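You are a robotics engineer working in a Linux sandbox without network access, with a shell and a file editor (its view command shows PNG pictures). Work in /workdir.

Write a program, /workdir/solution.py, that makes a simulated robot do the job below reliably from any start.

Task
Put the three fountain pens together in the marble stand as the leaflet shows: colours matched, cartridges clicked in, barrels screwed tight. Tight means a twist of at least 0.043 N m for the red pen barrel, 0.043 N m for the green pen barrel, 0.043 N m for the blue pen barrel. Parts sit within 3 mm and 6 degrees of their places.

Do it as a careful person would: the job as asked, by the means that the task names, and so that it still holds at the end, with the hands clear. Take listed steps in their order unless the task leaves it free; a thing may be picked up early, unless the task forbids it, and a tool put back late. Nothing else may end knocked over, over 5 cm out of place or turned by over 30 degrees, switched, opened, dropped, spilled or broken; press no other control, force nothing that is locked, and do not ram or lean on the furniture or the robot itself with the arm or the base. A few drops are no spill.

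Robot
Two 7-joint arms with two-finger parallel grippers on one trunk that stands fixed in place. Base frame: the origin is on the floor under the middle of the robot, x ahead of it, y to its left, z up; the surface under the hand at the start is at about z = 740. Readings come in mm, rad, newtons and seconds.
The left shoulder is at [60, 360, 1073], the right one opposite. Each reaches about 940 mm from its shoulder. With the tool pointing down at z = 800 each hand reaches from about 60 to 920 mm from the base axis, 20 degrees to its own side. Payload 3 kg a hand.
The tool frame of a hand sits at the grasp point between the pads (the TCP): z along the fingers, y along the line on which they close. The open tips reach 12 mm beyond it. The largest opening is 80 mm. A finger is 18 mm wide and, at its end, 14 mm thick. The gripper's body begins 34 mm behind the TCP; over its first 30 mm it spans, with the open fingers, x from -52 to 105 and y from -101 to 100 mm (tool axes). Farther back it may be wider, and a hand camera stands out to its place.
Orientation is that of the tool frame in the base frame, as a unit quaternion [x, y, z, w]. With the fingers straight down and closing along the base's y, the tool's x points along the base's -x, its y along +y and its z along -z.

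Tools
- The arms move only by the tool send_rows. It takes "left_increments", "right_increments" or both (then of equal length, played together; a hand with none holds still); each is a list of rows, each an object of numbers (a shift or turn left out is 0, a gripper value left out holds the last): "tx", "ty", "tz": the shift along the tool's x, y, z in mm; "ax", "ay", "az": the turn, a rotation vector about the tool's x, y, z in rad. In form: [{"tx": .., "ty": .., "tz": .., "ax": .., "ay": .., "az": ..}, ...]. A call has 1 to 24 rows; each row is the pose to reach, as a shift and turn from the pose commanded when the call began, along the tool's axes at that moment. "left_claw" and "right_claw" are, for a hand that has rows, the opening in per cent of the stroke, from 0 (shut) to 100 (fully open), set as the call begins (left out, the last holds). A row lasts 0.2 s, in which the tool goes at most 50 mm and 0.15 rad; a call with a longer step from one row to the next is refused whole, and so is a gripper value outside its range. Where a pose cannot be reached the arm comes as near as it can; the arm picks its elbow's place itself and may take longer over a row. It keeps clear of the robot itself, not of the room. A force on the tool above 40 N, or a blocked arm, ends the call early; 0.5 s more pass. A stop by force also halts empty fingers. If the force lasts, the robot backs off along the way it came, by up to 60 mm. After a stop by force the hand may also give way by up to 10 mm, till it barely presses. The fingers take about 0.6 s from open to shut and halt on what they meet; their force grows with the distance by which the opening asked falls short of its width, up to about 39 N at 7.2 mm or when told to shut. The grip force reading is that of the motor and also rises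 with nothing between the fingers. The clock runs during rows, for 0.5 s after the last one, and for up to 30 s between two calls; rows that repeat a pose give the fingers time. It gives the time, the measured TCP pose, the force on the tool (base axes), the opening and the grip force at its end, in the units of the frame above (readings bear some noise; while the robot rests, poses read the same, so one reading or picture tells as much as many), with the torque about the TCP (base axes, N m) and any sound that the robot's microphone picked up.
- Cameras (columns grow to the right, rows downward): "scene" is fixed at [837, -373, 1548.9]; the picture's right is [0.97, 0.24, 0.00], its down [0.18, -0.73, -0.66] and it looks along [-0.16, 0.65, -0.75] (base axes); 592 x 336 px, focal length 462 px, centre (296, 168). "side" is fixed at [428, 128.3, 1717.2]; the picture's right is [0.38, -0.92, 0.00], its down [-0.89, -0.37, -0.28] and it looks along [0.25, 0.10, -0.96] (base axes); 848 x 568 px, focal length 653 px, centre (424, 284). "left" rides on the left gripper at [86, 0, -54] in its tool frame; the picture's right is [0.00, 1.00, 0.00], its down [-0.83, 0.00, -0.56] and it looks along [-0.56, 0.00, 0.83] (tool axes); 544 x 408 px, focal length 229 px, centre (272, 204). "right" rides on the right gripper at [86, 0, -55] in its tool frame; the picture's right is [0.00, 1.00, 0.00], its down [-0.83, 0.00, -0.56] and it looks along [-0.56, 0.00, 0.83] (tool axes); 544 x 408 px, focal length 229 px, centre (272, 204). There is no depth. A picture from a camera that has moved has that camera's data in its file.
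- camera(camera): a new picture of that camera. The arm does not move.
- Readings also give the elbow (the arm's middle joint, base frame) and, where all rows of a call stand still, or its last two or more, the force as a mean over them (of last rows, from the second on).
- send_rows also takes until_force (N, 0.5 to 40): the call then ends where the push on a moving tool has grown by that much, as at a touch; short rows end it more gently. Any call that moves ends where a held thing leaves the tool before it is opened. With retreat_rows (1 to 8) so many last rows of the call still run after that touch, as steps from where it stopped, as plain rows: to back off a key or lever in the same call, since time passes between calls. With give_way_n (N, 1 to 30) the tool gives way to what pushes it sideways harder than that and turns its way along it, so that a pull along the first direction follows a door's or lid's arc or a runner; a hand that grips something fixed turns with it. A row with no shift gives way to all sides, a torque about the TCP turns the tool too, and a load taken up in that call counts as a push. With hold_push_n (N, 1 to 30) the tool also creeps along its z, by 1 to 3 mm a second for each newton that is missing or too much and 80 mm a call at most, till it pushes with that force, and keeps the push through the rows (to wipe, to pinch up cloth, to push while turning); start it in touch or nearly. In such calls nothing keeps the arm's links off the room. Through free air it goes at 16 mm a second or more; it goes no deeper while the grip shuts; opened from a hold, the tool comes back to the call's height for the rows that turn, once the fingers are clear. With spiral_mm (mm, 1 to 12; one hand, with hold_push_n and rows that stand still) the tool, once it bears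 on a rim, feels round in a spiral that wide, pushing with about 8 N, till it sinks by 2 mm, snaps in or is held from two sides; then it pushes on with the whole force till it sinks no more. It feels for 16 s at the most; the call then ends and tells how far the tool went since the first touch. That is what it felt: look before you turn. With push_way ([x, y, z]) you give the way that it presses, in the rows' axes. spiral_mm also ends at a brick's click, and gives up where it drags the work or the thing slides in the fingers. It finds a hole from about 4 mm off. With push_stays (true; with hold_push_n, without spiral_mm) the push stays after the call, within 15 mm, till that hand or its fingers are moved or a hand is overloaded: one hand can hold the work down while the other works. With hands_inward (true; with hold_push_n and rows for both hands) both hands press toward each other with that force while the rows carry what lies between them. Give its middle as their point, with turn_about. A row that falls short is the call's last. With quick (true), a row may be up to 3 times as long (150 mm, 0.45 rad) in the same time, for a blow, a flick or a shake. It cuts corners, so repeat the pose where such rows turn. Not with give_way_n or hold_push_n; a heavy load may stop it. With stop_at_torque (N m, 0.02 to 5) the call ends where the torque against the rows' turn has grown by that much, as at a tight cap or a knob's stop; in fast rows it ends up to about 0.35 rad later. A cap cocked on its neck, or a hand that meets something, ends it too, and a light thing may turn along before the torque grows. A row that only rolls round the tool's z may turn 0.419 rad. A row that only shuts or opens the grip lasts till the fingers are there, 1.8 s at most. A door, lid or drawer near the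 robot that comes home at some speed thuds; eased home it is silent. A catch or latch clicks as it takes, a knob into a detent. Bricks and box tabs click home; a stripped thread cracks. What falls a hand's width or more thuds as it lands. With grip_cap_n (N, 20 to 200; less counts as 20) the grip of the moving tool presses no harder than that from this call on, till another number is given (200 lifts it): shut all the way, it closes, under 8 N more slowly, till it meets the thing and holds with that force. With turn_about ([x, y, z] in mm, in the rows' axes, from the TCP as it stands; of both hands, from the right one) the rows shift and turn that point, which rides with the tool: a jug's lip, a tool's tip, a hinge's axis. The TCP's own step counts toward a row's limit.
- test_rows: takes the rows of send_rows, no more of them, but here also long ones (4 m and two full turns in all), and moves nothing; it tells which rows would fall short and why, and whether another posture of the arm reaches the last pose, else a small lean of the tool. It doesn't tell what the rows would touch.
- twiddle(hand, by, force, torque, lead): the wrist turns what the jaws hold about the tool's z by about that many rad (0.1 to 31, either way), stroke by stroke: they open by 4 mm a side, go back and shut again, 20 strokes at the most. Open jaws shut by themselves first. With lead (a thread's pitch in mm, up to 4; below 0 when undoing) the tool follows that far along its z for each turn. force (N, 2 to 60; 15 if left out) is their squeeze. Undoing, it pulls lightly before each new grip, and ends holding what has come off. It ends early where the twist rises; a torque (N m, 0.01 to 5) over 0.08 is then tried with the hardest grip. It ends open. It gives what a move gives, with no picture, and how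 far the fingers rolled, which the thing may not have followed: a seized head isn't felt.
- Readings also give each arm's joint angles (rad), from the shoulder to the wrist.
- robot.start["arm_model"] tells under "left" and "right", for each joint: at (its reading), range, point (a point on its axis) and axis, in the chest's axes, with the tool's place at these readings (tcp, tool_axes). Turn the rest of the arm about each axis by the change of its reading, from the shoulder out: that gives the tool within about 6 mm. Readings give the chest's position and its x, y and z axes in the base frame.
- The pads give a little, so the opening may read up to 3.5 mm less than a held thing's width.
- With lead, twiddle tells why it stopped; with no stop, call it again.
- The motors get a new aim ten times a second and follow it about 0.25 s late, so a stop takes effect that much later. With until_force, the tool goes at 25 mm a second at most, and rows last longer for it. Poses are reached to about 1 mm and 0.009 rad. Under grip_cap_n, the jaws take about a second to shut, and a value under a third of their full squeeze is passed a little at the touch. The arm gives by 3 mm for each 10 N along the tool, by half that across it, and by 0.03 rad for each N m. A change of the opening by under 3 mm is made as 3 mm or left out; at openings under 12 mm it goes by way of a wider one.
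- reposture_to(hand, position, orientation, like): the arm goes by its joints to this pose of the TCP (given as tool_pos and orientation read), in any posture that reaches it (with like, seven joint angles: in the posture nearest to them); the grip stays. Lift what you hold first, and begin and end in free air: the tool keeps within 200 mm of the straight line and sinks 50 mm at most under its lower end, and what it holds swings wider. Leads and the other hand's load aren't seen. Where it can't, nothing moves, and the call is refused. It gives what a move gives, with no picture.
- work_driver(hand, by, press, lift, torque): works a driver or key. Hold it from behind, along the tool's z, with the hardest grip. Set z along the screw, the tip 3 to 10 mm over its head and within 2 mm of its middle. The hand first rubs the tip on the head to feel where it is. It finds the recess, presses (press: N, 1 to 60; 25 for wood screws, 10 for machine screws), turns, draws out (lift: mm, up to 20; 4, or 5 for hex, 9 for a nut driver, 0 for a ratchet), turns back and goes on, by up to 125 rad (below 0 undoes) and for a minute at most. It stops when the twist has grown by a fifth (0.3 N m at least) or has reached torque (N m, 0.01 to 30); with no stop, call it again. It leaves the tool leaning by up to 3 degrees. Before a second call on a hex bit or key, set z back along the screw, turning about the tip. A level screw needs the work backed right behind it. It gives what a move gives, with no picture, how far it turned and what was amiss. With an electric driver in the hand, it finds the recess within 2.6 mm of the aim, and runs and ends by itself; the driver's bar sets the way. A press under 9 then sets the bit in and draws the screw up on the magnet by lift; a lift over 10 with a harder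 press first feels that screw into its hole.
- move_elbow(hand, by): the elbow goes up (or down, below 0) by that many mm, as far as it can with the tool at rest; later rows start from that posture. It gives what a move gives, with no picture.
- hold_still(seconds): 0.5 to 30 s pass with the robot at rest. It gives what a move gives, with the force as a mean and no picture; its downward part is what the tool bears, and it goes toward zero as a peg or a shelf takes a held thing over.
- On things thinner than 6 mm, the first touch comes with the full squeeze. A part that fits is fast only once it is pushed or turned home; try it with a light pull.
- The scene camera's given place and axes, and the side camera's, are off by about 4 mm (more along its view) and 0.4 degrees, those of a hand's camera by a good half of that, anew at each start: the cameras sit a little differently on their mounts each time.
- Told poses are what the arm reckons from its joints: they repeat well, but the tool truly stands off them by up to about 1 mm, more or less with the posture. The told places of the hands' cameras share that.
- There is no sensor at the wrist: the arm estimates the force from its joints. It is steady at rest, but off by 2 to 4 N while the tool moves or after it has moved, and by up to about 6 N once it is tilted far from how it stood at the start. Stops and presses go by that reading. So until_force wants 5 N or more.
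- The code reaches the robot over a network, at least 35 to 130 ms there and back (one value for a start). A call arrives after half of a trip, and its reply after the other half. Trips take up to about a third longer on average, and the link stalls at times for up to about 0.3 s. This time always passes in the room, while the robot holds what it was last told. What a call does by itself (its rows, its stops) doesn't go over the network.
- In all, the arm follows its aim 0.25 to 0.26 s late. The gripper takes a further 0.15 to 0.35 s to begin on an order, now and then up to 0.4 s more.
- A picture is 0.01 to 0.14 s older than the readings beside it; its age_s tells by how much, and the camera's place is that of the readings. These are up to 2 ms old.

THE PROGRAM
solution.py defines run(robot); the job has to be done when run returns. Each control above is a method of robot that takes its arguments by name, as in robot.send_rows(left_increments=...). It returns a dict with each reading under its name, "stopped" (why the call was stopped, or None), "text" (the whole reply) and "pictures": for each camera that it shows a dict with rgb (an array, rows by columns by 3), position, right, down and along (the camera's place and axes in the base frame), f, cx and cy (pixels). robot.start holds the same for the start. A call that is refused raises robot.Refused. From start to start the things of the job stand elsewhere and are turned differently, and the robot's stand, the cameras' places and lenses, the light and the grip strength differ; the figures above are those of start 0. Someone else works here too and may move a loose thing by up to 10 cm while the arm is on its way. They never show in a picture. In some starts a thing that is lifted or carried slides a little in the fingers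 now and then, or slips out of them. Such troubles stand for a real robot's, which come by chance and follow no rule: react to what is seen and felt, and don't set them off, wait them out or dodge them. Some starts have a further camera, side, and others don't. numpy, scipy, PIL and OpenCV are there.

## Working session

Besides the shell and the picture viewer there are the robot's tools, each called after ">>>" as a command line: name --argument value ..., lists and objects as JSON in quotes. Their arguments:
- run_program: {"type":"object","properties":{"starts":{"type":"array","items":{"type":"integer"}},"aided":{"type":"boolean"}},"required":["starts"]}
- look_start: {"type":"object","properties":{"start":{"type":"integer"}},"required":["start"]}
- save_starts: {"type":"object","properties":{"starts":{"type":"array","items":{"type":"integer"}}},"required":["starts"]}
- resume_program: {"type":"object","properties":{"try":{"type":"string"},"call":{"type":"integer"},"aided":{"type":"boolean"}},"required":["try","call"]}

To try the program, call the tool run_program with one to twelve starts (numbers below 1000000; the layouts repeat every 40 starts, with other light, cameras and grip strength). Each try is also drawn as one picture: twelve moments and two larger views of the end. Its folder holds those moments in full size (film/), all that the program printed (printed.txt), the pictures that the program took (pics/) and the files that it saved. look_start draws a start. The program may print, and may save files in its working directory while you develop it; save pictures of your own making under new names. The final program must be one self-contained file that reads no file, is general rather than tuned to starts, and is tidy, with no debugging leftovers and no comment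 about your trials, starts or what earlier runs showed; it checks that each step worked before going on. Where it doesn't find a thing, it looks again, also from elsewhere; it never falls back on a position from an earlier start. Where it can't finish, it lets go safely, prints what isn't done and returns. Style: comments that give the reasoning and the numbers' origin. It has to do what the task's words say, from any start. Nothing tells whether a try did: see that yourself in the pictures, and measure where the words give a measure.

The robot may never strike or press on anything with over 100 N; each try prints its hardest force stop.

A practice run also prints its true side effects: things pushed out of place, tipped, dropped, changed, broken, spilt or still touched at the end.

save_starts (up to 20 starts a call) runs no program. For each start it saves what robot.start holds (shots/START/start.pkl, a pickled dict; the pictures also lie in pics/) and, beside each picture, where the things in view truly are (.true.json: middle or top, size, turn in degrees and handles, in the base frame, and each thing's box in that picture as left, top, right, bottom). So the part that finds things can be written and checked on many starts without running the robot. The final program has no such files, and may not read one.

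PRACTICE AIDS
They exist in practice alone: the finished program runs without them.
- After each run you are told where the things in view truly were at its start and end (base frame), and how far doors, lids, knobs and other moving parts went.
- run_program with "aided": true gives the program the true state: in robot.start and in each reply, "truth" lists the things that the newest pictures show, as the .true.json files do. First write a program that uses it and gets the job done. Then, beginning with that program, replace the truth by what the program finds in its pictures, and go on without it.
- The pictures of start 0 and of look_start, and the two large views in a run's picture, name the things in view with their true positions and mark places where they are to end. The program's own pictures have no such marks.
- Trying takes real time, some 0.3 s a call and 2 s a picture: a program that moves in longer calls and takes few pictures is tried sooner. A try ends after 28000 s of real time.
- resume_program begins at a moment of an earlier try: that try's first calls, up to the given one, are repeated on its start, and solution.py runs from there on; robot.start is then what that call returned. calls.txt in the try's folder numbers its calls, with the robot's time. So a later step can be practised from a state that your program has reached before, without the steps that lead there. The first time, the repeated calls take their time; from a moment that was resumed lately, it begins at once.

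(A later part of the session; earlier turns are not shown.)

```bash
cd /workdir && cat src/f_job.py
```

```text
# ---------------------------------------------------------------------------------------------
# The job

# Views as (yaw, set back toward the shoulder, height over the floor). The wide ones take in the
# whole kit. The near ones roll the hand a long way, which tells its camera's error from the place
# of what it sees.
WIDE_VIEWS = ((0, 170, 170), (55, 120, 130), (-55, 120, 130))
NEAR_VIEWS = ((-70, 30, 25), (0, 30, 10), (70, 30, 25))
CLICK_PUSH = (12, 22, 30, 34)       # push fits take 30 N at most, and the reading may be 4 N off
# The section is loose in its socket. Pressed on the rim with 15 N or more, it is held by friction
# with a twist of about 0.08 N m: enough for the barrel's stop, and well above the 0.043 asked for.
SCREW_PUSH = 19
# Beside its seat a part can snag 16, 5 and 9 above it; resting nearer than this, it is in.
SEAT_TOLERANCE = {'section': 9.0, 'cartridge': 4.0, 'barrel': 6.0}
# Where to try next after a snag, toward the hand's camera and across. A cartridge's neck finds its
# hole from 1.5 off, and it is along the line of sight that the camera errs.
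NUDGES = np.array([(0, 0, 0), (2, 0, 0), (-2, 0, 0), (4, 0, 0), (-4, 0, 0), (0, 2, 0), (0, -2, 0)])
PATIENCE, SETBACK = 90, 6           # steps that are spent on one part; a setback counts as six
PARTS = list(itertools.product(KINDS, COLOURS))


class Job:
    def __init__(self, robot):
        self.robot = robot
        self.steps = collections.Counter()      # part's name: steps spent on it
        self.arms = [Arm(robot, 'left'), Arm(robot, 'right')]     # the one at work comes first
        self.scene = Scene()
        self.tried = collections.defaultdict(list)      # part's name: grasps that did not get it
        self.setbacks = 0           # how many steps in a row have failed
        self.unscrewed = {}         # barrel's name: its height before it was first turned
        # The robot's own shoulders are 120 thick, and its hands start in free air.
        self.free = [p for arm in self.arms for p in (arm.shoulder + 60 * arm.side * Y, arm.pose.place)]
        self.mark_room()

    def mark_room(self, *places):
        for arm in self.arms:
            arm.room = Hull(self.free + list(places))

    def other(self, arm):
        return self.arms[arm is self.arms[0]]

    def holder(self):
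        return next((arm for arm in self.arms if arm.hold), None)

    def park(self, arm):
        """Draws the hand back toward its shoulder, as far out to its side as the room allows."""
        homes = [upright([450 - 50 * i, (300 - 70 * i) * arm.side, TABLE + 340]) @ grasp(0, 0) for i in range(3)]
        if all(norm(arm.pose.place - home.place) > 10 for home in homes):
            arm.travel(homes[np.argmin(arm.postures(homes)[1] + [0, 1, 2])], self.scene.floor())

    def employ(self, arm):
        self.park(self.other(arm))
        self.arms = [arm, self.other(arm)]

    def prepare(self, arm):
        """Makes the arm ready for fine work."""
        self.employ(arm)
        if not arm.calibrated:
            self.calibrate(arm)

    # Looking

    def look_at(self, arm, place, yaw, back, rise):
        outward, floor = arm.outward(place), self.scene.floor()
        radius = min((place - arm.shoulder) @ outward - back, 730)      # an easy reach
        spot = upright(level(arm.shoulder) + radius * outward, bearing(outward) + yaw * DEGREE)
        spot = arm.above(spot @ grasp(0, 0), floor + rise)
        spots = [spot.shifted(30 * i * unit(level(arm.room.middle - spot.place))) for i in range(12)]
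        arm.travel(spots[np.argmin(arm.postures(spots)[1] + np.arange(12))], floor)
        return arm.look()

    def watcher(self, place):
        """A hand that holds a part looks for itself, so that the part stays over the table. Else a
        calibrated one gets a head start, and the left one, as the kit lies to the stand's left."""
        return self.holder() or min(
            self.arms, key=lambda arm: norm(place - arm.shoulder) - 200 * arm.calibrated - 50 * arm.side)

    def look_around(self, place):
        self.employ(self.watcher(place))
        return [self.look_at(self.arms[0], place, *view) for view in WIDE_VIEWS]

    def places_round(self, place, distance):
        outward = unit(level(place))
        return [place] + [place + distance * turn(a * DEGREE * UP) @ outward for a in (-90, 90, 180, 0)]

    def guess_stand(self):
        """Where to begin looking. A drawing on the leaflet may pass for the stand in one of the
        start's pictures, but not at the same place in several."""
        found = []
        for picture in self.robot.start['pictures'].values():
            found += find(stand_poses(), [View(picture, camera_pose(picture), np.zeros(6))], 750 * X, 650)[:1]
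        if not found:               # then between the hands, at an easy reach
            return 700 * unit(level(self.arms[0].pose.place + self.arms[1].pose.place))
        best = max(found, key=lambda a: sum(norm(a.place - b.place) < 30 for b in found))
        self.mark_room(best.place)
        return best.place

    def find_stand(self, guess):
        for place in self.places_round(guess, 250):
            views = self.look_around(place)
            for self.scene.stand in find(stand_poses(), views, place, 400)[:1]:
                self.mark_room(*self.scene.spots())
                return views
        raise Trouble('the stand is nowhere to be seen')

    def calibrate(self, arm):
        """Fits the camera's mount to near views of the stand, and returns the views."""
        stand = self.scene.stand
        views = [self.look_at(arm, stand.place, *view) for view in NEAR_VIEWS]
        if agreement(fit(stand, leeway(stand, views), views, pads=arm.pads), views) < 0.45:
            arm.pads.guess_mount()
            raise Trouble('the stand is not where it was')
        arm.calibrated = True
        return views

    def survey(self):
        """Finds the stand and the loose parts afresh."""
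        scene = self.scene
        views = self.find_stand(scene.stand.place if scene.stand else self.guess_stand())
        if not self.arms[0].calibrated:
            views += self.calibrate(self.arms[0])
        scene.stand = confirm(scene.stand, views) or scene.stand
        held = [arm.hold.name for arm in self.arms if arm.hold]
        scene.adopt([name for name in PARTS if name not in scene.seated and name not in held], views, scene.stand.place)
        self.mark_room(*scene.spots())

    def look_closely(self, name, place, span):
        """Whether near views show the part within span of the place."""
        self.prepare(self.watcher(place))
        views = [self.look_at(self.arms[0], place, *view) for view in NEAR_VIEWS]
        found = self.scene.adopt([name], views, place, span)
        if found and name in self.scene.loose:
            self.scene.loose[name].examined = True
        return bool(found)

    def examine(self, part):
        """From afar, it is not certain which way round a part lies, nor that it is one."""
        if not self.look_closely(part.name, part.place, 40):
            self.scene.disprove(part)
            raise Trouble(f'what looked like the {part} is something else')

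    def seek(self, name):
        """Looks for a missing part where it was last touched or where others like it are: first
        closely, then from farther off and from all sides."""
        scene = self.scene
        kin = [place for (kind, _), place in scene.places.items() if (kind == 'section') == (name[0] == 'section')]
        middle = scene.handled.get(name, np.mean(kin or [scene.stand.place], axis=0))
        if not self.look_closely(name, middle, 200) and not any(
                scene.adopt([name], self.look_around(place), place) for place in self.places_round(middle, 220)):
            scene.decoys[name].clear()      # one of them may have been the part after all
            raise Trouble(f'the {name[1]} {name[0]} is nowhere to be seen')
        self.mark_room(*scene.spots())

    def check_stand(self, view):
        """Follows the stand's small shifts. The pens may hide two of its three rings."""
        seen = fit(self.scene.stand, leeway(self.scene.stand, [view]), [view])
        if agreement(seen, [view]) < 0.25:
            raise Trouble('the stand is not where it was')
        self.scene.stand = seen

    def take_up(self, arm, part):
        """Notes the part as held. The pads centre it between them, and it may tilt about them."""
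        hold = arm.pose.inverse() @ part
        axis, pivot = unit(hold.axis * [1, 0, 1]), hold.local(PAD * UP)[2]
        arm.hold = hold.put(hold.at(pivot) * [1, 0, 1] - pivot * axis, frame(axis, np.cross(Y, axis)))
        arm.hold.sunk, arm.hold.pivot, arm.clicked = 0.0, pivot, False
        self.scene.loose.pop(part.name, None)

    def check_hold(self, arm, view):
        """Returns the held part in tool axes, as the view shows it. Its end makes up a tenth of
        its outline; after a setback, less of a sign will do."""
        seen, has_slid = find_held(arm.pose @ arm.hold, view, 0.0 if self.setbacks else 0.1)
        if agreement(seen, [view]) < 0.3:
            self.put_down(arm)
            raise Trouble(f'the {seen} did not show in the {arm}')
        if has_slid:
            self.take_up(arm, seen)
        return arm.pose.inverse() @ seen

    # Handling

    def approach(self, arm, part, way, relook):
        """Brings the open hand to its grasp on the part. relook takes a view and returns the part
        as it is now; it is asked from the floor's height and again from just above the part."""
        floor = self.scene.floor()
        self.prepare(arm)
        goal = part @ way
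        arm.grip(opening_at(part, goal))
        arm.travel(arm.above(drawn_back(goal), floor), floor)
        part = relook(arm.look())
        top = (part.balls()[:, 2] + part.balls()[:, 3]).max()
        if arm.feel(*[(arm.above(part @ way, height), ROW_SHIFT) for height in (floor, top + 8)]) > 4:
            raise Trouble(f'something is in the way of the {arm} above the {part}')
        part = relook(arm.look())
        if arm.feel((arm.above(part @ way, top + 6), 10), (part @ way, 10)) > 4:
            raise Trouble(f'something is in the way of the {arm} at the {part}')
        return part

    def approach_pen(self, arm, part, way):
        """The same for something that stands in the stand."""
        inside = self.scene.stand.inverse() @ part

        def relook(view):
            self.check_stand(view)
            return part.put((self.scene.stand @ inside).place, part.axes)

        return self.approach(arm, part, way, relook)

    def shut_on(self, arm, part):
        arm.grip(0)
        if not EMPTY < arm.opening < 2 * RADIUS[part.kind] + 3:
            width = arm.opening
            arm.grip(max(width + 10, OPENING))
            raise Trouble(f'the {arm} shut to {width} mm, not on the {part}')

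    def rise(self, arm, step=ROW_SHIFT):
        arm.move(arm.above(arm.aim, self.scene.floor()), step)

    def pull_stand(self):
        """Draws the stand nearer by one of its sockets."""
        arm = min(self.arms, key=lambda arm: norm(self.scene.stand.place - arm.shoulder))
        socket, way, shift = plan_drag(self.scene, arm)
        self.shut_on(arm, self.approach_pen(arm, socket, way))
        arm.move(arm.aim.shifted(shift), step=4)
        arm.grip(OPENING)
        self.rise(arm)
        self.survey()

    def pick(self, name):
        scene, views = self.scene, []

        def relook(view):
            known = scene.loose[name]
            seen = confirm(known, [view])
            if not seen:
                scene.disprove(known)
                raise Trouble(f'the {known} is not where it was')
            views.append(view)
            if norm(seen.place - known.place) < 6:      # it hasn't moved, so both views count
                seen = confirm(seen, views) or seen
            scene.note(seen)
            return seen

        arm, way = plan_fetch(scene, self.arms, scene.loose[name], self.tried[name])
        self.tried[name].append(way)
        part = self.approach(arm, scene.loose[name], way, relook)
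        scene.handled[name] = part.place
        self.shut_on(arm, part)
        self.take_up(arm, part)
        self.rise(arm, step=20)
        self.tried[name].clear()

    def hand_over(self, giver, grips):
        """The other hand takes the part by the first of the grips that has room."""
        taker, floor = self.other(giver), self.scene.floor()
        way = next_grasp(giver, grips)
        meeting = plan_meeting(self.scene, giver, taker, way)
        if meeting is not giver.aim:
            self.park(taker)
            giver.travel(meeting, floor)
        part = giver.pose @ giver.hold
        goal = part @ way
        start = drawn_back(goal)
        taker.grip(OPENING)
        if norm(taker.pose.place - part.place) < 150:   # its fingers must go round the part
            taker.move(taker.aim.shifted(max(start.place[2] - taker.aim.place[2], 0) * UP))
            taker.travel(start, floor, back=0.0)
        else:
            taker.travel(start, floor)
        try:
            if taker.feel((goal, 10)) > 3:
                raise Trouble(f'the hands met before the {taker} was at the {part}')
            self.shut_on(taker, part)
        except Trouble:
            taker.move(start)
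            raise
        self.take_up(taker, part)
        giver.hold = None
        giver.grip(OPENING)
        giver.move(drawn_back(giver.aim))

    def carry_on(self, holder):
        """Sets the held part in if it is held right for that, or else lets it change hands. A
        section lies flat and is picked up where the fingers that set it in have to go, so it
        goes to the other hand and back."""
        scene, hold = self.scene, holder.hold
        kind, pitch = hold.kind, np.arccos(np.clip(-hold.axis[2], -1, 1))
        if pitch < 55 * DEGREE and abs(hold.pivot - top_grip(kind, pitch)) < 6:
            cost, goal = best_seat(scene, holder, hold.name, hold)
            if np.isfinite(cost):
                return self.insert(holder, goal)
        choices = [(cost + 5 * (arm is not self.arms[0]), arm, pitch) for arm in self.arms
                   for pitch, cost in pitch_costs(scene, arm, hold.name).items()]
        cost, setter, pitch = min(choices, key=lambda choice: choice[0])
        if np.isinf(cost):
            raise Trouble(f'no hand can reach the socket for the {hold}')
        top = [(top_grip(kind, pitch) + more, pitch) for more in (0, 2)]
        end = [(HALF_LENGTH[kind] + more, 0.0) for more in (-1, 1)]
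        middle = [(MIDDLE_GRIP[kind] + more, SIDEWAYS) for more in (0, 2, 4)]
        low = [(LOW_GRIP[kind] - more, SIDEWAYS) for more in (0, 2, 4)]
        self.hand_over(holder, low + middle + end if holder is setter else top + end + middle + low)

    def mouth(self, name, view):
        """The middle of the opening or tip that the part has to go into or over."""
        kind, colour = name
        if kind == 'section':
            return self.scene.seat(name).at(RIM_HEIGHT - SEATED[kind])
        below = self.scene.seat((KINDS[KINDS.index(kind) - 1], colour))
        seen = confirm(below, [view]) or below
        tip = seen.at(HALF_LENGTH[below.kind])
        return level(tip) + below.at(HALF_LENGTH[below.kind])[2] * UP

    def insert(self, arm, goal):
        """Lowers the held part till it rests in its pen, clicks a cartridge home and lets go."""
        scene, name, floor = self.scene, arm.hold.name, self.scene.floor()
        half = HALF_LENGTH[name[0]]
        self.prepare(arm)
        planned, spin = arm.hold, bearing((goal @ arm.hold).axes[:, 0])

        def tool_at(foot):
            return upright(foot + half * UP, spin) @ hold.inverse()

        def short():
            return (arm.pose @ hold).at(-half)[2] - foot[2]

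        arm.travel(arm.above(goal, floor), floor)
        for near in (False, True):
            view = arm.look()
            hold = self.check_hold(arm, view)
            if arm.hold is not planned:     # it has slid, so the next step plans anew
                return
            self.check_stand(view)
            mouth = self.mouth(name, view)
            if not near:
                start = tool_at(mouth + 8 * UP)
                if arm.feel((arm.above(start, floor), ROW_SHIFT), (start, ROW_SHIFT)) > 4:
                    raise Trouble(f'something is in the way of the {hold}')
        foot = scene.seat(name).at(-half)
        entry = min(mouth[2] - foot[2] - 4, 24.0)
        for nudge in upright(np.zeros(3), bearing(arm.aim.axes[:, 0])).carry(NUDGES):
            # A stop takes 0.25 s to act, so it goes at 10 mm a second or less where a touch is likely.
            legs = ((mouth + 4 * UP, 4), (mouth - 3 * UP, 2), (foot + entry * UP, 5), (foot - 7 * UP, 2))
            arm.feel(*[(tool_at(place + nudge), step) for place, step in legs])
            if not arm.stopped:
                raise Trouble(f'the {hold} found nothing to rest on')
            # Only a barrel is worth feeling round with. Under a cartridge, the pen just tilts along.
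            if name[0] == 'barrel' and short() > 3:
                arm.push([arm.aim] * 2, TOUCH, spiral_mm=3)
            if short() < SEAT_TOLERANCE[name[0]]:
                break
            arm.move(arm.aim.shifted((mouth[2] + 4 - foot[2] - short()) * UP), step=10)
        else:
            raise Trouble(f'the {hold} does not go in')
        arm.hold = None
        scene.seated.add(name)
        if name[0] == 'cartridge':
            self.click(arm, name)
        self.let_go(arm, name)

    def click(self, arm, name):
        """Pushes the cartridge in the fingers down, harder each time, till the click is heard."""
        spot, force = arm.pose.place, 0
        for harder in CLICK_PUSH:
            if not arm.clicked:
                # The arm sags outward under load, so each push steers the hand back over the spot.
                force = harder
                arm.push([arm.aim.shifted(level(spot - arm.pose.place))] * 7, force)
        arm.ease(force)
        if arm.clicked:
            self.scene.fast.add(name)

    def let_go(self, arm, name):
        """Opens, makes sure that the part stays in its pen, and rises. Returns the view of it."""
        scene = self.scene
        arm.grip(OPENING)
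        view = arm.look()
        scene.check_seat(name, [view])
        self.rise(arm)
        if name not in scene.seated:
            raise Trouble(f'the {name[1]} {name[0]} does not sit in its pen')
        if name[0] == 'cartridge' and name not in scene.fast:
            raise Trouble(f'the {name[1]} cartridge has not clicked')
        return view

    def press(self, name):
        """Takes hold of a cartridge that stands in its section, and clicks it home."""
        cartridge = self.scene.seat(name)
        arm, way = plan_regrip(self.scene, self.arms, cartridge)
        self.shut_on(arm, self.approach_pen(arm, cartridge, way))
        arm.clicked = False
        self.click(arm, name)
        self.let_go(arm, name)

    def barrel_height(self, name, view):
        """Good to 0.25 between views from one place, as a pen that is let go stands upright."""
        halfway = self.scene.seat(name).shifted(-THREAD_TURNS * THREAD_PITCH / 2 * UP)
        return fit(halfway, np.array([0.3, 0.3, 6.0, 0.005, 0.005, FIXED]), [view]).place[2]

    def screw(self, name):
        """Turns the barrel down in strokes, and on by more than a turn. The push keeps the section
        from turning along till the barrel is at its stop; after that both slip in the socket, so
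        nothing can strip."""
        scene = self.scene
        arm, stroke = plan_stroke(scene, self.arms, name[1])
        barrel = self.approach_pen(arm, scene.seat(name), stroke[0])
        poses = [barrel @ way for way in stroke]
        upright_hand = abs(stroke[0].axis[2]) > 0.999       # then a row may turn twice as far
        (joints,), _ = arm.postures(poses[:1])
        sag, turned = np.zeros(3), 0.0
        before = self.unscrewed.setdefault(name, self.barrel_height(name, arm.look()))
        while turned < (THREAD_TURNS + 1.3) * 2 * np.pi:
            self.shut_on(arm, barrel)
            rows = [pose.shifted(-sag) for pose in poses[:1] * 3 + poses[::1 + upright_hand]]
            went = arm.push(rows, SCREW_PUSH)
            reached = int(np.argmin([norm(pose.axes - arm.pose.axes) for pose in poses]))
            sag += 0.7 * level(arm.pose.place - poses[reached].place)   # under load, outward
            arm.ease(SCREW_PUSH)
            arm.grip(OPENING)
            if not went or reached < 3:
                raise Trouble(f'the {arm} could not turn the {barrel}')
            turned += reached * STROKE_STEP
            if not upright_hand:
                arm.follow(poses[reached::-1])
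            arm.reposture(poses[0], joints)     # by its joints, as rolling the hand drifts the elbow
        sunk = before - self.barrel_height(name, self.let_go(arm, name))
        if sunk < (THREAD_TURNS - 1) * THREAD_PITCH:
            raise Trouble(f'the {barrel} has gone down its thread by only {sunk:.1f} mm')
        scene.fast.add(name)

    def put_down(self, arm):
        """Lowers the held part onto the clearest spot among the kit, and lets go."""
        scene, floor = self.scene, self.scene.floor()
        self.employ(arm)
        kit, balls = Hull(scene.spots()), scene.balls(arm.hold.name)
        spots = [kit.middle + [x, y, 0] for x, y in itertools.product(range(-250, 251, 25), repeat=2)]
        poses = [arm.above(upright(spot, bearing(arm.outward(spot)) + yaw * DEGREE) @ grasp(0, 0), TABLE)
                 for spot in spots if kit.excess(spot) < 20 for yaw in (0, -60, 60)]
        gaps = [clearance(pose, OPENING, balls) + np.hypot(*(balls[:, :2] - pose.place[:2]).T).min() for pose in poses]
        goal = poses[np.argmin(5 * arm.postures(poses)[1] - gaps)]
        arm.travel(arm.above(goal, floor), floor)
        arm.feel((goal.shifted(20 * UP), 10), (goal.shifted(-20 * UP), 2))
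        arm.hold = None
        arm.grip(OPENING)
        self.rise(arm)

    # Keeping at it

    def next_part(self):
        """The first part, in the leaflet's order, that is neither done nor given up. The far pen
        comes first: a hand that leans out to it passes low over the nearer ones. Once half the
        patience for a part is used up, the others go first, which may clear the way to it."""
        scene = self.scene
        colours = sorted(COLOURS, key=lambda c: -norm(scene.seat(('section', c)).place - self.arms[0].shoulder))
        due = [(kind, colour) for (step, kind), colour in itertools.product(enumerate(KINDS), colours)
               if all(scene.done((earlier, colour)) for earlier in KINDS[:step])
               and not scene.done((kind, colour)) and self.steps[kind, colour] < PATIENCE]
        return min(due, key=lambda name: self.steps[name] > PATIENCE / 2, default=None)

    def advance(self, name):
        """Takes the next step with this part, whatever state it is in."""
        scene, holder, part = self.scene, self.holder(), self.scene.loose.get(name)
        if holder and (self.steps[name] > PATIENCE or self.setbacks >= 3):
            self.put_down(holder)   # for good, or to take it up afresh
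        elif holder:
            self.carry_on(holder)
        elif name in scene.seated and name[0] == 'section':
            scene.fast.add(name)
        elif not part and name not in scene.seated:
            self.seek(name)
        elif not within_reach(scene, self.arms, name[1]) and can_drag(scene):
            self.pull_stand()
        elif part and not part.examined and (self.setbacks or not part.stands):
            self.examine(part)
        elif part:
            self.pick(name)
        elif name[0] == 'cartridge':
            self.press(name)
        else:
            self.screw(name)

    def withdraw(self, *moves):
        """Brings both hands into free air, and makes these moves with each, as far as it can."""
        for arm in self.arms:
            try:
                arm.grip(0 if arm.hold else max(arm.opening, OPENING))
                for move in (self.rise, *moves):
                    move(arm)
            except (Trouble, self.robot.Refused) as trouble:
                print(trouble)

    def work(self):
        """Takes one step after another. After a setback it looks at everything afresh, since a
        thing may have fallen or been moved; with a part in the hand, it first just tries again."""
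        name, unsure = None, True
        while self.steps[name] < PATIENCE + 3 * SETBACK:    # the last ones are for letting go
            holder = self.holder()
            try:
                if unsure:
                    self.survey()
                name = holder.hold.name if holder else self.next_part()
                if name is None:
                    break
                self.steps[name] += 1
                self.advance(name)
                self.setbacks, unsure = 0, False
            except (Trouble, self.robot.Refused) as trouble:
                print(trouble)
                self.withdraw()
                self.steps[name] += SETBACK
                self.setbacks += 1
                unsure = self.setbacks == 2 or not self.holder()
            if holder:
                self.scene.handled[name] = holder.pose.place
        self.withdraw(self.park)


def run(robot):
    job = Job(robot)
    job.work()
    missing = [f'{colour} {kind}' for kind, colour in PARTS if not job.scene.done((kind, colour))]
    print('not done: ' + ', '.join(missing) if missing else 'all three pens are put together')
```

```bash
cd /workdir && cat src/d_arm.py
```

```text
# ---------------------------------------------------------------------------------------------
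# The arms

PAD = 3.4                           # the pads' middle lies so far beyond the TCP
TIP = 12.0                          # and their ends so far
EMPTY = 3.0                         # the thinnest part is 7 wide, and the pads give by up to 3.5
ROW_KEYS = ('tx', 'ty', 'tz', 'ax', 'ay', 'az')
ROW_SHIFT, ROW_TURN = 40.0, 0.145   # just under what send_rows allows a row
TOUCH = 8.0                         # above the 2 to 6 N by which the force reading may be off


def hand_boxes(opening):
    """The hand as boxes (low corner, high corner) in tool axes. The first five are in sight of
    its camera."""
    boxes = []
    for side in (1, -1):
        inner = side * opening / 2
        boxes += [[(-9, inner, -10), (9, inner + side * 14, TIP)],          # finger's end
                  [(-10.5, inner, -34), (10.5, inner + side * 27, -10)]]    # finger's root
    boxes += [[(-22, -101, -50), (22, 101, -34)], [(-32, -101, -100), (32, 101, -50)],  # body
              [(-52, -15, -85), (-28, 15, -47)], [(30, -17, -100), (115, 17, -45)],     # plug, camera
              [(-45, -45, -290), (45, 45, -100)]]                                       # wrist
    return np.sort(np.array(boxes, float), axis=1)


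def corners(boxes):
    return np.array([list(itertools.product(*box.T)) for box in boxes])


def clearance(pose, opening, balls):
    """The narrowest gap between a hand at this pose and the balls."""
    boxes = hand_boxes(opening)
    points = pose.local(balls[:, :3])[:, None]
    outside = np.maximum(np.maximum(boxes[:, 0] - points, points - boxes[:, 1]), 0)
    return np.min(np.linalg.norm(outside, axis=2) - balls[:, 3:], initial=1000.0)


def grasp(along, pitch, spin=0.0, depth=PAD):
    """The tool's pose in a part's axes, with the pads at that place on its axis. At pitch 0 the
    hand comes over the part's upper end; at 90 degrees it comes from the side, along the part's
    x turned by spin, with its camera toward the nib's end."""
    axes = turn(spin * UP) @ np.diag([-1.0, 1.0, -1.0]) @ turn(-pitch * Y)
    return Pose(along * UP - depth * axes[:, 2], axes)


class Arm:
    """One arm with its hand and camera."""

    def __init__(self, robot, hand):
        self.robot, self.hand = robot, hand
        model = robot.start['arm_model'][hand]
        chest = Pose(robot.start['chest position'], np.transpose(robot.start['chest axes']))
        self.zero, self.limits = np.array(model['at']), np.array(model['range']).T
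        self.points = chest.carry(np.array(model['point']))
        self.directions = unit(np.array(model['axis']) @ chest.axes.T)
        tool = np.transpose(model['tool_axes'])
        self.tool = chest @ Pose(model['tcp'], frame(tool[:, 2], tool[:, 0]))
        self.shoulder = self.points[1]
        self.side = np.sign(self.shoulder[1])
        self.mount = np.zeros(6)
        self.calibrated = False
        self.hold = None            # the part in the fingers, in tool axes
        self.room = None            # a Hull of the places that are known to be free
        self.clicked = False
        self.read(robot.start)
        self.aim = self.pose        # the commanded pose, which rows are reckoned from
        # A picture's own place may lie 1 mm off the tool's readings. The moves go by the
        # readings, so all later views are placed by them too.
        picture = robot.start['pictures'][hand]
        self.camera = self.pose.inverse() @ camera_pose(picture)
        self.pads = Pads(self.pose, self.opening, View(picture, camera_pose(picture), self.mount))
        self.pads.guess_mount()

    def __str__(self):
        return f'{self.hand} hand'

    def read(self, reply):
        axes = Rotation.from_quat(reply[f'{self.hand}_orientation']).as_matrix()
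        self.pose = Pose(reply[f'{self.hand}_tool_pos'], axes)
        self.joints = np.array(reply[f'{self.hand}_joint angles'])
        self.force = np.array(reply[f'{self.hand}_force'])
        self.opening = reply[f'{self.hand}_grip_width']
        self.stopped = reply['stopped']
        self.clicked |= bool(re.search('heard:.*(snap|click)', reply['text']))

    def call(self, control, goal, **arguments):
        self.read(getattr(self.robot, control)(**arguments))
        # A free move ends within about 1 mm of its goal, off by a new amount each time.
        missed = norm(goal.place - self.pose.place) > 1.5 or norm(goal.axes - self.pose.axes) > 0.03
        self.aim = self.pose if self.stopped or missed else goal
        if self.hold and self.opening < EMPTY:
            part, self.hold = self.hold, None
            raise Trouble(f'the {part} has slipped out of the {self}')

    def outward(self, place):
        return unit(level(place - self.shoulder))

    # Kinematics

    def forward(self, joints):
        """For rows of joint angles: the TCP's place and axes, and each joint's point and axis."""
        axes, shift = np.tile(np.eye(3), (len(joints), 1, 1)), np.zeros((len(joints), 3))
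        points, directions = [], []
        for i in range(7):
            points.append(axes @ self.points[i] + shift)
            directions.append(axes @ self.directions[i])
            spin = turn(directions[i] * (joints[:, i:i + 1] - self.zero[i]))
            axes = spin @ axes
            shift = np.einsum('nij,nj->ni', spin, shift - points[i]) + points[i]
        return (axes @ self.tool.place + shift, axes @ self.tool.axes,
                np.stack(points, 1), np.stack(directions, 1))

    def postures(self, poses, guess=None):
        """Joint angles for each pose, and what each posture costs: infinite where the pose is out
        of reach, and rising as the elbow straightens, a joint nears its stop or the arm juts out."""
        places, axes = np.array([p.place for p in poses]), np.array([p.axes for p in poses])
        if guess is not None:
            return self.solve(places, axes, guess)
        guess = np.tile([0.0, 0.3, 0.0, 1.8, 0.0, 1.0, 0.0], (len(poses), 1))   # elbow up
        guess[:, 0] = bearing((places - self.shoulder).T) * self.directions[0, 2]
        rest = Rotation.from_matrix(self.forward(guess)[1].transpose(0, 2, 1) @ axes).as_quat()
        roll = 2 * np.arctan2(rest[:, 2], rest[:, 3]) * np.sign(self.directions[6] @ self.tool.axis)
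        middle = self.limits[:, 6].mean()
        roll = (roll - middle + np.pi) % (2 * np.pi) - np.pi
        guess[:, 6] = middle + roll
        joints, costs = self.solve(places, axes, guess)
        # The hand can't roll all the way round. Near the gap, the other way round may be better.
        again = np.flatnonzero(np.abs(roll) > 2.2)
        if len(again):
            guess[:, 6] -= 2 * np.pi * np.sign(roll)
            other, cost = self.solve(places[again], axes[again], guess[again])
            better = cost < costs[again]
            joints[again[better]], costs[again[better]] = other[better], cost[better]
        return joints, costs

    def solve(self, places, axes, guess):
        joints = np.array(guess, float)
        easy = self.limits + [[0.5], [-0.5]]
        easy[0, 3] = 1.2            # the elbow is straight at 0.47
        for step in range(50):
            # The spare freedom keeps the joints in their easy ranges, and else tips the elbow toward
            # the other arm, away from any side wall. The way to do that flips as the elbow passes
            # over the shoulder, at -0.25 of the second joint. The last joint is left to itself, as
            # the real arm doesn't swing its elbow to spare it.
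            wish = np.clip(joints, *easy) - joints
            wish[:, 2] = np.clip(-0.25 - joints[:, 1], -0.2, 0.2) - joints[:, 2]
            weight = (wish != 0) * np.array([2, 2, 0.5, 6, 2, 2, 0]) * 1000 * (step < 40)
            place, now, points, directions = self.forward(joints)
            miss = np.hstack([places - place, 200 * turn_of(axes @ now.transpose(0, 2, 1))])
            error = np.linalg.norm(miss, axis=1)
            slope = np.concatenate([np.cross(directions, place[:, None] - points), 200 * directions], 2)
            matrix = slope @ slope.transpose(0, 2, 1) + np.eye(7) * (weight + 10 + 3 * error[:, None])[:, None]
            pull = np.einsum('nij,nj->ni', slope, miss) + weight * wish
            change = np.linalg.solve(matrix, pull[..., None])[..., 0]
            joints += change * 0.3 / np.maximum(np.abs(change).max(1, keepdims=True), 0.3)
            joints[:, 3] = np.maximum(joints[:, 3], 0.6)
        room = np.minimum(joints - self.limits[0], self.limits[1] - joints).min(1)
        # At an elbow angle of 0.8 the arm has 10 mm left, more than the model is off by.
        cost = 10 * np.maximum(1.2 - joints[:, 3], 0) + 10 * np.maximum(0.35 - room, 0)
        # Walls and the leaflet aren't looked for. Being flat, they lie outside the hull of free
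        # places, and a wall about 100 beyond it at the nearest. Elbow and wrist are 150 thick.
        hand = np.einsum('nij,kj->nki', axes, corners(hand_boxes(0.0)[4:]).reshape(-1, 3)) + places[:, None]
        out = np.maximum(self.room.excess(hand).max(1), self.room.excess(points[:, (3, 5)]).max(1) + 75)
        cost += np.maximum(out - 55, 0) / 25 + np.maximum(out - 85, 0) / 2
        return joints, np.where((error < 1) & (room > 0.12) & (joints[:, 3] > 0.8), cost, np.inf)

    # Moves

    def follow(self, poses, **options):
        """Sends the poses as rows, in as many calls as it takes. True if nothing stopped it."""
        for first in range(0, len(poses), 24):
            batch = poses[first:first + 24]
            steps = [self.aim.inverse() @ pose for pose in batch]
            rows = [dict(zip(ROW_KEYS, map(float, [*s.place, *turn_of(s.axes)]))) for s in steps]
            self.call('send_rows', batch[-1], **{f'{self.hand}_increments': rows}, **options)
            if self.stopped:
                return False
        return True

    def route(self, *legs):
        """Poses along straight legs, each given as (goal, longest step)."""
        poses = [self.aim]
        for goal, step in legs:
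            start = poses[-1]
            shift, spin = goal.place - start.place, turn_of(goal.axes @ start.axes.T)
            count = int(max(norm(shift) / step, norm(spin) / ROW_TURN)) + 1
            poses += [Pose(start.place + t * shift, turn(t * spin) @ start.axes)
                      for t in np.arange(1, count + 1) / count]
        return poses[1:]

    def move(self, goal, step=ROW_SHIFT):
        if not self.follow(self.route((goal, step))):
            raise Trouble(f'the {self} was stopped: {self.stopped}')

    def feel(self, *legs):
        """Goes along the legs till it touches something. Returns the way left to the last goal."""
        self.follow(self.route(*legs), until_force=TOUCH)
        return norm(legs[-1][0].place - self.pose.place)

    def push(self, poses, force, **options):
        """Follows the poses while it presses straight down with that force."""
        return self.follow(poses, hold_push_n=force, push_way=(-UP @ self.aim.axes).tolist(), **options)

    def ease(self, force):
        """Takes a push off again: under it, the commanded pose lies 0.6 mm a newton lower."""
        self.follow([self.aim.shifted(0.55 * force * UP)])

    def grip(self, opening, lift=0.0):
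        self.follow([self.aim.shifted(lift * UP)], **{f'{self.hand}_claw': opening / 0.8})

    def reposture(self, goal, joints):
        try:
            self.call('reposture_to', goal, hand=self.hand, position=goal.place.tolist(), like=joints.tolist(),
                      orientation=Rotation.from_matrix(goal.axes).as_quat().tolist())
        except self.robot.Refused:  # rows come as near as they can, and keep clear of the other arm
            self.follow(self.route((goal, ROW_SHIFT)), until_force=2 * TOUCH)
        if self.stopped:
            raise Trouble(f'the {self} was stopped: {self.stopped}')

    def lowest(self, pose):
        """The height of the lowest point of the hand and of what it holds, at that pose."""
        low = pose.carry(corners(hand_boxes(30.0)))[..., 2].min()
        if self.hold:
            balls = (pose @ self.hold).balls()
            low = min(low, (balls[:, 2] - balls[:, 3]).min())
        return low

    def above(self, pose, floor):
        return pose.shifted(max(floor - self.lowest(pose), 0) * UP)

    def travel(self, goal, floor, back=130.0):
        """Goes to a pose in free air, staying above the floor. It goes by its joints, as rows let
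        the elbow wander, and in stretches short enough to keep the point that far back from the
        TCP near a straight line. With the hand's middle, neither of its ends swings wide."""
        (last,), (cost,) = self.postures([goal])
        if np.isinf(cost):
            raise Trouble(f'the {self} cannot reach {goal.place.round()}')
        if self.lowest(self.pose) < floor - 5:
            self.move(self.above(self.aim, floor))
        start, shift = self.pose.at(-back), goal.at(-back) - self.pose.at(-back)
        change = last - self.joints
        count = int(max(norm(shift) / 220, np.abs(change[:6]).max() / 0.9, abs(change[6]) / 1.6,
                        norm(goal.axis - self.pose.axis) / 0.5)) + 1
        shares = np.arange(1, count + 1) / count
        blend = self.joints + shares[:, None] * change
        poses = [self.above(Pose(start + t * shift + back * axes[:, 2], axes), floor + 15)  # the way sags
                 for t, axes in zip(shares[:-1], self.forward(blend)[1])] + [goal]
        for pose, joints, cost in zip(poses, *self.postures(poses, blend)):
            if np.isfinite(cost) or pose is goal:
                self.reposture(pose, last if pose is goal else joints)

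    def look(self):
        picture = self.robot.camera(camera=self.hand)['pictures'][self.hand]
        blinds = self.pose.carry(corners(hand_boxes(self.opening)[:5]))
        return View(picture, self.pose @ self.camera, self.mount, blinds)
```

```bash
cd /workdir && cat src/e_scene.py
```

```text
# ---------------------------------------------------------------------------------------------
# Where things are

def leeway(thing, views):
    """A thing at rest may be anywhere on its support, but its height and tilt are known. Those
    of a fallen part are measured, which takes more than one view."""
    if thing.kind == 'stand':
        return np.array([9, 9, 1.0, 0.002, 0.002, 0.1])
    if thing.pivot:                 # in a pen, which has some play in its socket
        return np.array([0.5, 0.5, 1.5, 0.04, 0.04, FIXED])
    if thing.stands:
        return np.array([9, 9, 0.4, 0.01, 0.01, FIXED])
    if thing.fallen and not thing.examined and len(views) > 1:
        return np.array([5, 9, 9, 0.2, 0.1, FIXED])
    return np.array([0.7, 9, 9, 0.2, 0.01, FIXED])


def confirm(thing, views):
    """The thing fitted to the views, or None if they don't show it about there. Its outline is
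    never all in sight, but a wrong match covers less than half of it or is no match in colour."""
    seen = fit(thing, leeway(thing, views), views)
    outlined = agreement(seen, views)
    if thing.kind == 'stand':       # one of its rings may be out of sight
        return seen if outlined > 0.45 else None
    # In a pen, little of the outline may show; but then its place is known, so the colour will do.
    needed = 0.25 if outlined > 0.45 else 0.6 if outlined > 0.33 or thing.pivot else np.inf
    return seen if likeness(seen, seen.place[None], views)[0] > needed else None


def find(poses, views, middle, span):
    """The things in one of these poses that the views show within span of middle, best first."""
    found = [confirm(guess, views) for guess in search(poses, views, middle, span)]
    return sorted(filter(None, found), key=lambda thing: -agreement(thing, views))


def find_held(part, view, margin):
    """A part in the fingers, fitted to their camera's view, and whether it has slid or swung in
    them. One picture hardly tells a slight tilt about the pads from a shift, so a tilt is
    believed only from 4 degrees on and a slide from 3.5, and only if it agrees better by margin."""
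    reaches = (12.0, 7.0, 4.0, 2.0, 2.0)
    in_place = fit(part, np.array([1.0, 0.3, 1.5, 0.005, 0.015, FIXED]), [view], reaches)
    slides, guesses = np.arange(-15, 16, 3), []
    for tilt in np.arange(-60, 61, 5) * DEGREE:
        swung = part.moved(np.array([0, 0, 0, 0, tilt, 0]))
        scores = likeness(swung, swung.at(slides[:, None]), [view]) - np.abs(slides) / 250 - abs(tilt) / 5
        guesses.append((scores.max(), swung.shifted(slides[scores.argmax()] * swung.axis)))
    guesses = [part] + [guess for _, guess in sorted(guesses, key=lambda item: -item[0])[:4]]
    moved = max((fit(guess, np.array([1.0, 0.3, 6.0, 0.005, 0.15, FIXED]), [view], reaches) for guess in guesses),
                key=lambda seen: agreement(seen, [view]))
    far = norm(moved.axis - part.axis) > 4 * DEGREE or norm(moved.at(part.pivot) - part.at(part.pivot)) > 3.5
    if far and agreement(moved, [view]) > agreement(in_place, [view]) + margin:
        return moved, True
    return in_place, False


def stand_poses():
    return [Thing('stand', None, RING_HEIGHT * UP, turn(a * DEGREE * UP)) for a in range(0, 360, 4)]


def part_poses(name, has_fallen):
    kind, spins = name[0], np.arange(0, 360, 10) * DEGREE
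    poses = [laid_out(*name, spin) for spin in (spins if kind == 'section' else [0.0])]
    if has_fallen:                  # onto the table, or onto the tray, rack or marble
        poses += [fallen(*name, support + RADIUS[kind], turn(spin * UP) @ X)
                  for support in (TABLE, TABLE + 10, RACK_HEIGHT) for spin in spins]
    if has_fallen and kind == 'barrel':     # it can stand on its open end
        poses.append(fallen(*name, TABLE + HALF_LENGTH[kind], UP))
    return poses


class Scene:
    """What is known of the stand and the parts. A part's name is (kind, colour)."""

    def __init__(self):
        self.stand = None
        self.loose = {}             # name: Thing
        self.places = {}            # name: where it was laid out
        self.homes = {}             # name: balls for the piece of tray or rack at that place
        self.handled = {}           # name: where it was last touched, so it may have fallen there
        self.seated = set()         # those that sit in their pens
        self.fast = set()           # those of them that need no more pushing or turning
        self.decoys = collections.defaultdict(list)     # name: places where it turned out not to be

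    def seat(self, name):
        return seated(self.stand, *name)

    def things(self):
        return [self.stand, *self.loose.values(), *map(self.seat, self.seated)] if self.stand else []

    def done(self, name):
        return name in self.seated and name in self.fast

    def note(self, part):
        self.fast.discard(part.name)
        self.loose[part.name] = part
        # The arm's readings may be 1 mm off in height, which the stand's picture has shown.
        offset = self.stand.place[2] - RING_HEIGHT
        if not part.fallen:
            part.place[2] = LAID_OUT[part.kind] + offset
            top = RACK_HEIGHT if part.stands else TABLE + 10
            patch = [(x, y, top, 0) for x in range(-25, 26, 10) for y in range(-25, 26, 10)]
            peg = [(0, 0, top + z, 4) for z in range(0, 45, 6) if part.kind == 'barrel']
            self.places[part.name] = part.place
            self.homes[part.name] = np.array(patch + peg) + [*level(part.place), 0]
        elif part.place[2] < TABLE + RADIUS[part.kind] + 3:
            part.place[2] = TABLE + RADIUS[part.kind] + offset

    def disprove(self, part):
        self.decoys[part.name].append(part.place)
        for notes in (self.loose,) if part.fallen else (self.loose, self.places, self.homes):
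            notes.pop(part.name, None)

    def balls(self, name):
        """Everything but the part of that name."""
        return np.vstack([thing.balls() for thing in self.things() if thing.name != name] + [*self.homes.values()])

    def obstacles(self, part):
        """What a hand at this part has to keep clear of: not what the part stands in or lies on."""
        balls = self.balls(part.name)
        if part.stands:
            return balls[np.hypot(*(balls[:, :2] - part.place[:2]).T) > 6]
        return balls[balls[:, 2] + balls[:, 3] > part.place[2] - RADIUS[part.kind] + 3]

    def spots(self):
        return np.vstack([self.stand.balls()[:, :3], *self.places.values(), *(t.place for t in self.things())])

    def floor(self):
        """The height above which a hand may travel: 20 over the barrels or the tallest pen."""
        tops = [SEATED[kind] + HALF_LENGTH[kind] for kind, _ in self.seated]
        return max(tops + [LAID_OUT['barrel'] + HALF_LENGTH['barrel']]) + 20

    def check_seat(self, name, views):
        """Whether the views show the part in its pen. One that has snagged above its seat is noted
        as loose, to be set in again."""
        seat = self.seat(name)
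        seen = next(filter(None, (confirm(seat.shifted(lift * UP), views) for lift in (0, 6, 12, 18))), None)
        self.seated.discard(name)
        if seen and seen.place[2] - seat.place[2] < 4:
            self.loose.pop(name, None)
            self.seated.add(name)
        elif seen:
            seen.fallen = True
            self.note(seen)
        return bool(seen)

    def adopt(self, names, views, middle, span=560):
        """Looks for these parts, and returns the names of those it found. A stretch of a barrel or
        a ring can pass for a smaller part, so barrels come first and what is known is left out."""
        found = []
        for name in sorted(names, key=lambda name: -KINDS.index(name[0])):
            if name in self.handled and self.check_seat(name, views):
                found.append(name)
                continue
            others = [thing for thing in self.things() if thing.name != name]
            rest = [view.without(name[1], others) for view in views]
            for part in find(part_poses(name, name in self.handled), rest, middle, span):
                if all(norm(part.place - place) > 15 for place in self.decoys[name]):
                    self.note(part)
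                    found.append(name)
                    break
        return found


# ---------------------------------------------------------------------------------------------
# Choosing how to hold things

OPENING = 26.0                      # 5 mm of room on each side of the thickest part
SPINS = np.arange(0, 360, 15) * DEGREE
# A hand that leans outward reaches farther: its wrist lies 200 mm behind the TCP.
PITCHES = np.array([0, 12, 24, 36, 48, -12, -24, -36, -48]) * DEGREE
SIDEWAYS = 90 * DEGREE
STROKE_STEP = 7.5 * DEGREE
# Places for a grip from the side. The section's middle one is its thick step, between the tray's
# ribs; the low ones leave 3 mm between two hands' fingers, which are 18 wide.
MIDDLE_GRIP = {'section': 10.0, 'cartridge': 0.0, 'barrel': 5.0}
LOW_GRIP = {'section': -11.0, 'cartridge': -21.0, 'barrel': -25.0}


def top_grip(kind, pitch):
    """Where the pads go for a grip over the upper end: on a cartridge high enough for the hand's
    body to pass over the pens, on a barrel below its taper, on a section as low as the socket's
    rim allows (2.5 above it, which is 5 above the section's middle)."""
    if kind == 'section':
        return 7.5 + (TIP - PAD) * np.cos(pitch) + 9 * abs(np.sin(pitch))
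    return {'cartridge': 24.0, 'barrel': 25.0}[kind]


def opening_at(part, pose):
    """A hand that comes askew at a lying part has to open wider. Shutting turns the part straight."""
    return OPENING + 30 * abs(pose.axes[:, 1] @ part.axis)


def lean_cost(pitch):
    return abs(pitch) / (16 * DEGREE) + 0.5 * (pitch < 0)


def rate(scene, arm, part, poses, rise=None):
    """What each of these tool poses at the part costs; infinite if the arm can't get there, or
    straight up from there by rise (by default, till the part is above the floor)."""
    rise = scene.floor() - part.balls()[:, 2].min() + RADIUS[part.kind] if rise is None else rise
    costs = arm.postures(poses + [pose.shifted(rise * UP) for pose in poses])[1].reshape(2, -1).max(0)
    balls, body = scene.obstacles(part), corners(hand_boxes(OPENING)[4:])
    for i in np.flatnonzero(np.isfinite(costs)):
        gap = min(clearance(poses[i], opening_at(part, poses[i]), balls), poses[i].carry(body)[..., 2].min() - TABLE - 10)
        costs[i] += max(12 - gap, 0) / 2 if gap > 2 else np.inf
    return costs


def best_seat(scene, arm, name, hold):
    """(cost, tool pose) of the best way to set a part that is held like this into its pen."""
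    seat = scene.seat(name)
    poses = [upright(seat.place, spin) @ hold.inverse() for spin in SPINS]
    costs = rate(scene, arm, seat, poses)
    return costs.min(), poses[costs.argmin()]


def pitch_costs(scene, arm, name):
    return {pitch: best_seat(scene, arm, name, grasp(top_grip(name[0], pitch), pitch).inverse())[0]
            + lean_cost(pitch) for pitch in PITCHES}


def pick_options(part):
    """(cost, pitch, grasp) of the ways to take a part from above."""
    if part.stands:
        return [(0.0, pitch, grasp(top_grip(part.kind, pitch), pitch, spin))
                for pitch in PITCHES for spin in SPINS]
    ways = itertools.product((1, -1), range(-48, 49, 6), range(-15, 16, 5), [0], [0])
    if part.fallen:                 # other things may be near, so the hand also comes askew or off the middle
        slides = [0] if part.kind == 'section' else [0, -20, 18]
        ways = itertools.product((1, -1), range(-48, 49, 8), (0, -8, 8), (0, -20, 20, -40, 40), slides)
    # The fingers' lowest corner just touches the table, or is 2 under a part that lies higher up.
    bottom = max(TABLE - 0.5, part.place[2] - RADIUS[part.kind] - 2)
    options = []
    for way, lean, roll, skew, slide in ways:
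        pitch, spin = way * (SIDEWAYS + lean * DEGREE), (90 + 90 * way + roll) * DEGREE
        middle = Pose((MIDDLE_GRIP[part.kind] + slide) * UP, turn(skew * DEGREE * X))
        pose = part @ middle @ grasp(0, pitch, spin)
        short = bottom - pose.carry(corners(hand_boxes(opening_at(part, pose))[:4]))[..., 2].min()
        depth = PAD + max(short, 0) / abs(pose.axis[2])
        if depth < TIP - 2:
            cost = abs(lean) / 10 + abs(roll) / 6 + abs(skew) / 6 + abs(slide) / 6 + 2 * (way < 0) + (depth - PAD) / 2
            options.append((cost, pitch, middle @ grasp(0, pitch, spin, depth)))
    return options


def plan_fetch(scene, arms, part, tried):
    """Who picks the part, and with which grasp. The first arm is preferred, and so is a grasp
    unlike those that have been tried in vain."""
    options = pick_options(part)
    seats = {arm: pitch_costs(scene, arm, part.name) for arm in arms}
    plans = []
    for picker in arms:
        costs = rate(scene, picker, part, [part @ way for _, _, way in options])
        for (cost, pitch, way), reach, setter in (
                (o, c, s) for o, c in zip(options, costs) for s in arms):
            if picker is setter and part.stands:
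                cost += seats[setter][pitch]
            else:
                # Each change of hands is worth a long detour to avoid. A hand that leans toward
                # the nib leaves only the upper end to the other one, which takes two more.
                changes = 3 if picker is not setter else 2 if abs(pitch) < 105 * DEGREE else 4
                cost += min(seats[setter].values()) + 10 * (changes - 1)
            cost += 4 * sum(norm(way.axes - old.axes) < 0.4 for old in tried)
            plans.append((cost + reach + 5 * (setter is not arms[0]), picker, way))
    cost, picker, way = min(plans, key=lambda plan: plan[0], default=(np.inf, None, None))
    if np.isinf(cost):
        raise Trouble(f'no hand can bring the {part} to its socket')
    return picker, way


def plan_regrip(scene, arms, part):
    """The arm and the grasp for taking hold of a part that stands in its pen."""
    ways = [(lean_cost(pitch), way) for _, pitch, way in pick_options(part)]
    plans = [(lean + cost + 5 * (arm is not arms[0]), arm, way) for arm in arms
             for (lean, way), cost in zip(ways, rate(scene, arm, part, [part @ way for _, way in ways]))]
    cost, arm, way = min(plans, key=lambda plan: plan[0])
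    if np.isinf(cost):
        raise Trouble(f'no hand can reach the {part}')
    return arm, way


def within_reach(scene, arms, colour):
    """Whether a hand can set the pen's parts in, with some reach to spare for turning them."""
    return all(min(min(pitch_costs(scene, arm, (kind, colour)).values()) for arm in arms) < 3
               for kind in KINDS if (kind, colour) not in scene.fast)


def can_drag(scene):
    """A cartridge is in the way of a hand that would take hold of its socket."""
    return any(('cartridge', colour) not in scene.seated for colour in COLOURS)


def plan_drag(scene, arm):
    """The socket to pull the stand by, the grasp on it, and a shift of 40 toward the shoulder
    that keeps the stand clear of the other things. The nearest socket pulls it straight."""
    sockets = [Thing('section', colour, level(scene.seat(('section', colour)).place) + (RIM_HEIGHT - 31) * UP, np.eye(3))
               for colour in COLOURS if ('cartridge', colour) not in scene.seated]
    socket = min(sockets, key=lambda socket: norm(socket.place - arm.shoulder))
    others = np.vstack([*scene.homes.values(), *(part.balls() for part in scene.loose.values())])

    def hindrance(angle):
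        moved = scene.stand.balls()[:, None, :2] - 40 * (turn(angle * UP) @ arm.outward(socket.place))[:2]
        return max(25 - np.linalg.norm(moved - others[:, :2], axis=2).min(), 0) + 5 * abs(angle)

    shift = -40 * turn(min(np.arange(-45, 46, 15) * DEGREE, key=hindrance) * UP) @ arm.outward(socket.place)
    return socket, plan_regrip(scene, [arm], socket)[1], shift


def plan_stroke(scene, arms, colour):
    """The arm and the grasps, in the barrel's axes, of one clockwise stroke about the pen. It is
    as long as reach and room allow, and as one call has rows for."""
    barrel, plans = scene.seat(('barrel', colour)), []
    for arm, pitch in itertools.product(arms, PITCHES):
        ring = [grasp(top_grip('barrel', pitch) - 1, pitch, -a) for a in np.arange(48) * STROKE_STEP]
        costs = np.tile(rate(scene, arm, barrel, [barrel @ way for way in ring], rise=40), 2)
        for first, count in itertools.product(range(48), range(5, 22, 2)):
            cost = costs[first:first + count].mean() + lean_cost(pitch) + 60 / count
            plans.append((cost + 5 * (arm is not arms[0]), arm, (2 * ring)[first:first + count]))
    cost, arm, stroke = min(plans, key=lambda plan: plan[0])
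    if np.isinf(cost):
        raise Trouble(f'no hand can turn the {barrel}')
    return arm, stroke


def drawn_back(pose, distance=60.0):
    return pose.shifted(-distance * pose.axis)


def facing_grasp(hold, along, pitch):
    """A grasp, in the held part's axes, that comes from the side away from the holding hand."""
    holder_pitch = hold.inverse().axis[0]
    return grasp(along, pitch, np.pi * ((holder_pitch > -0.01) == (pitch >= 0)))


def next_grasp(giver, grips):
    """The grasp for the first of the grips (along, pitch) that leaves 2 mm between the two hands."""
    grid = np.array(list(itertools.product(np.linspace(0, 1, 7), repeat=3)))
    points = np.vstack([low + grid * (high - low) for low, high in hand_boxes(giver.opening)])
    balls = np.column_stack([points, np.zeros(len(points))])
    for grip in grips:
        way = facing_grasp(giver.hold, *grip)
        if clearance(giver.hold @ way, OPENING, balls) > 2:
            return way
    raise Trouble(f'there is no room for a second hand on the {giver.hold}')


def plan_meeting(scene, giver, taker, way):
    """The giver's pose for a hand-over: the part upright over the kit, so that nothing can fall
    off the table, and each hand on its own side. Where the giver is already will do best."""
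    height = scene.floor() + 140    # a camera hangs 115 below a hand that points sideways
    flipped = giver.hold.inverse().axis[0] <= -0.01
    kit, poses, costs = Hull(scene.spots()), [], []
    for x, y, yaw in itertools.product(range(440, 881, 40), range(-480, 481, 40), (0, -20, 20, -40, 40)):
        off = kit.excess(np.array([x, y, 0]))
        if off < 60:
            spin = (yaw - 90 * giver.side + 180 * flipped) * DEGREE
            pose = giver.above(upright([x, y, height], spin) @ giver.hold.inverse(), scene.floor())
            stays = norm(pose.place - giver.aim.place) < 15 and norm(pose.axes - giver.aim.axes) < 0.2
            poses.append(giver.aim if stays else pose)
            costs.append(max(off + 40, 0) / 15 + abs(yaw) / 20 - 8 * stays)
    takes = [pose @ giver.hold @ way for pose in poses]
    over = [pose @ giver.hold @ facing_grasp(giver.hold, 30.0, 0.0) for pose in poses]
    costs = np.array(costs) + np.minimum(giver.postures(over)[1], 5)
    for arm, places in ((giver, poses), (taker, takes)):
        costs += np.maximum(arm.postures(places)[1], arm.postures([drawn_back(p) for p in places])[1])
    if np.isinf(costs.min()):
        raise Trouble('the hands cannot meet')
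    return poses[costs.argmin()]
```

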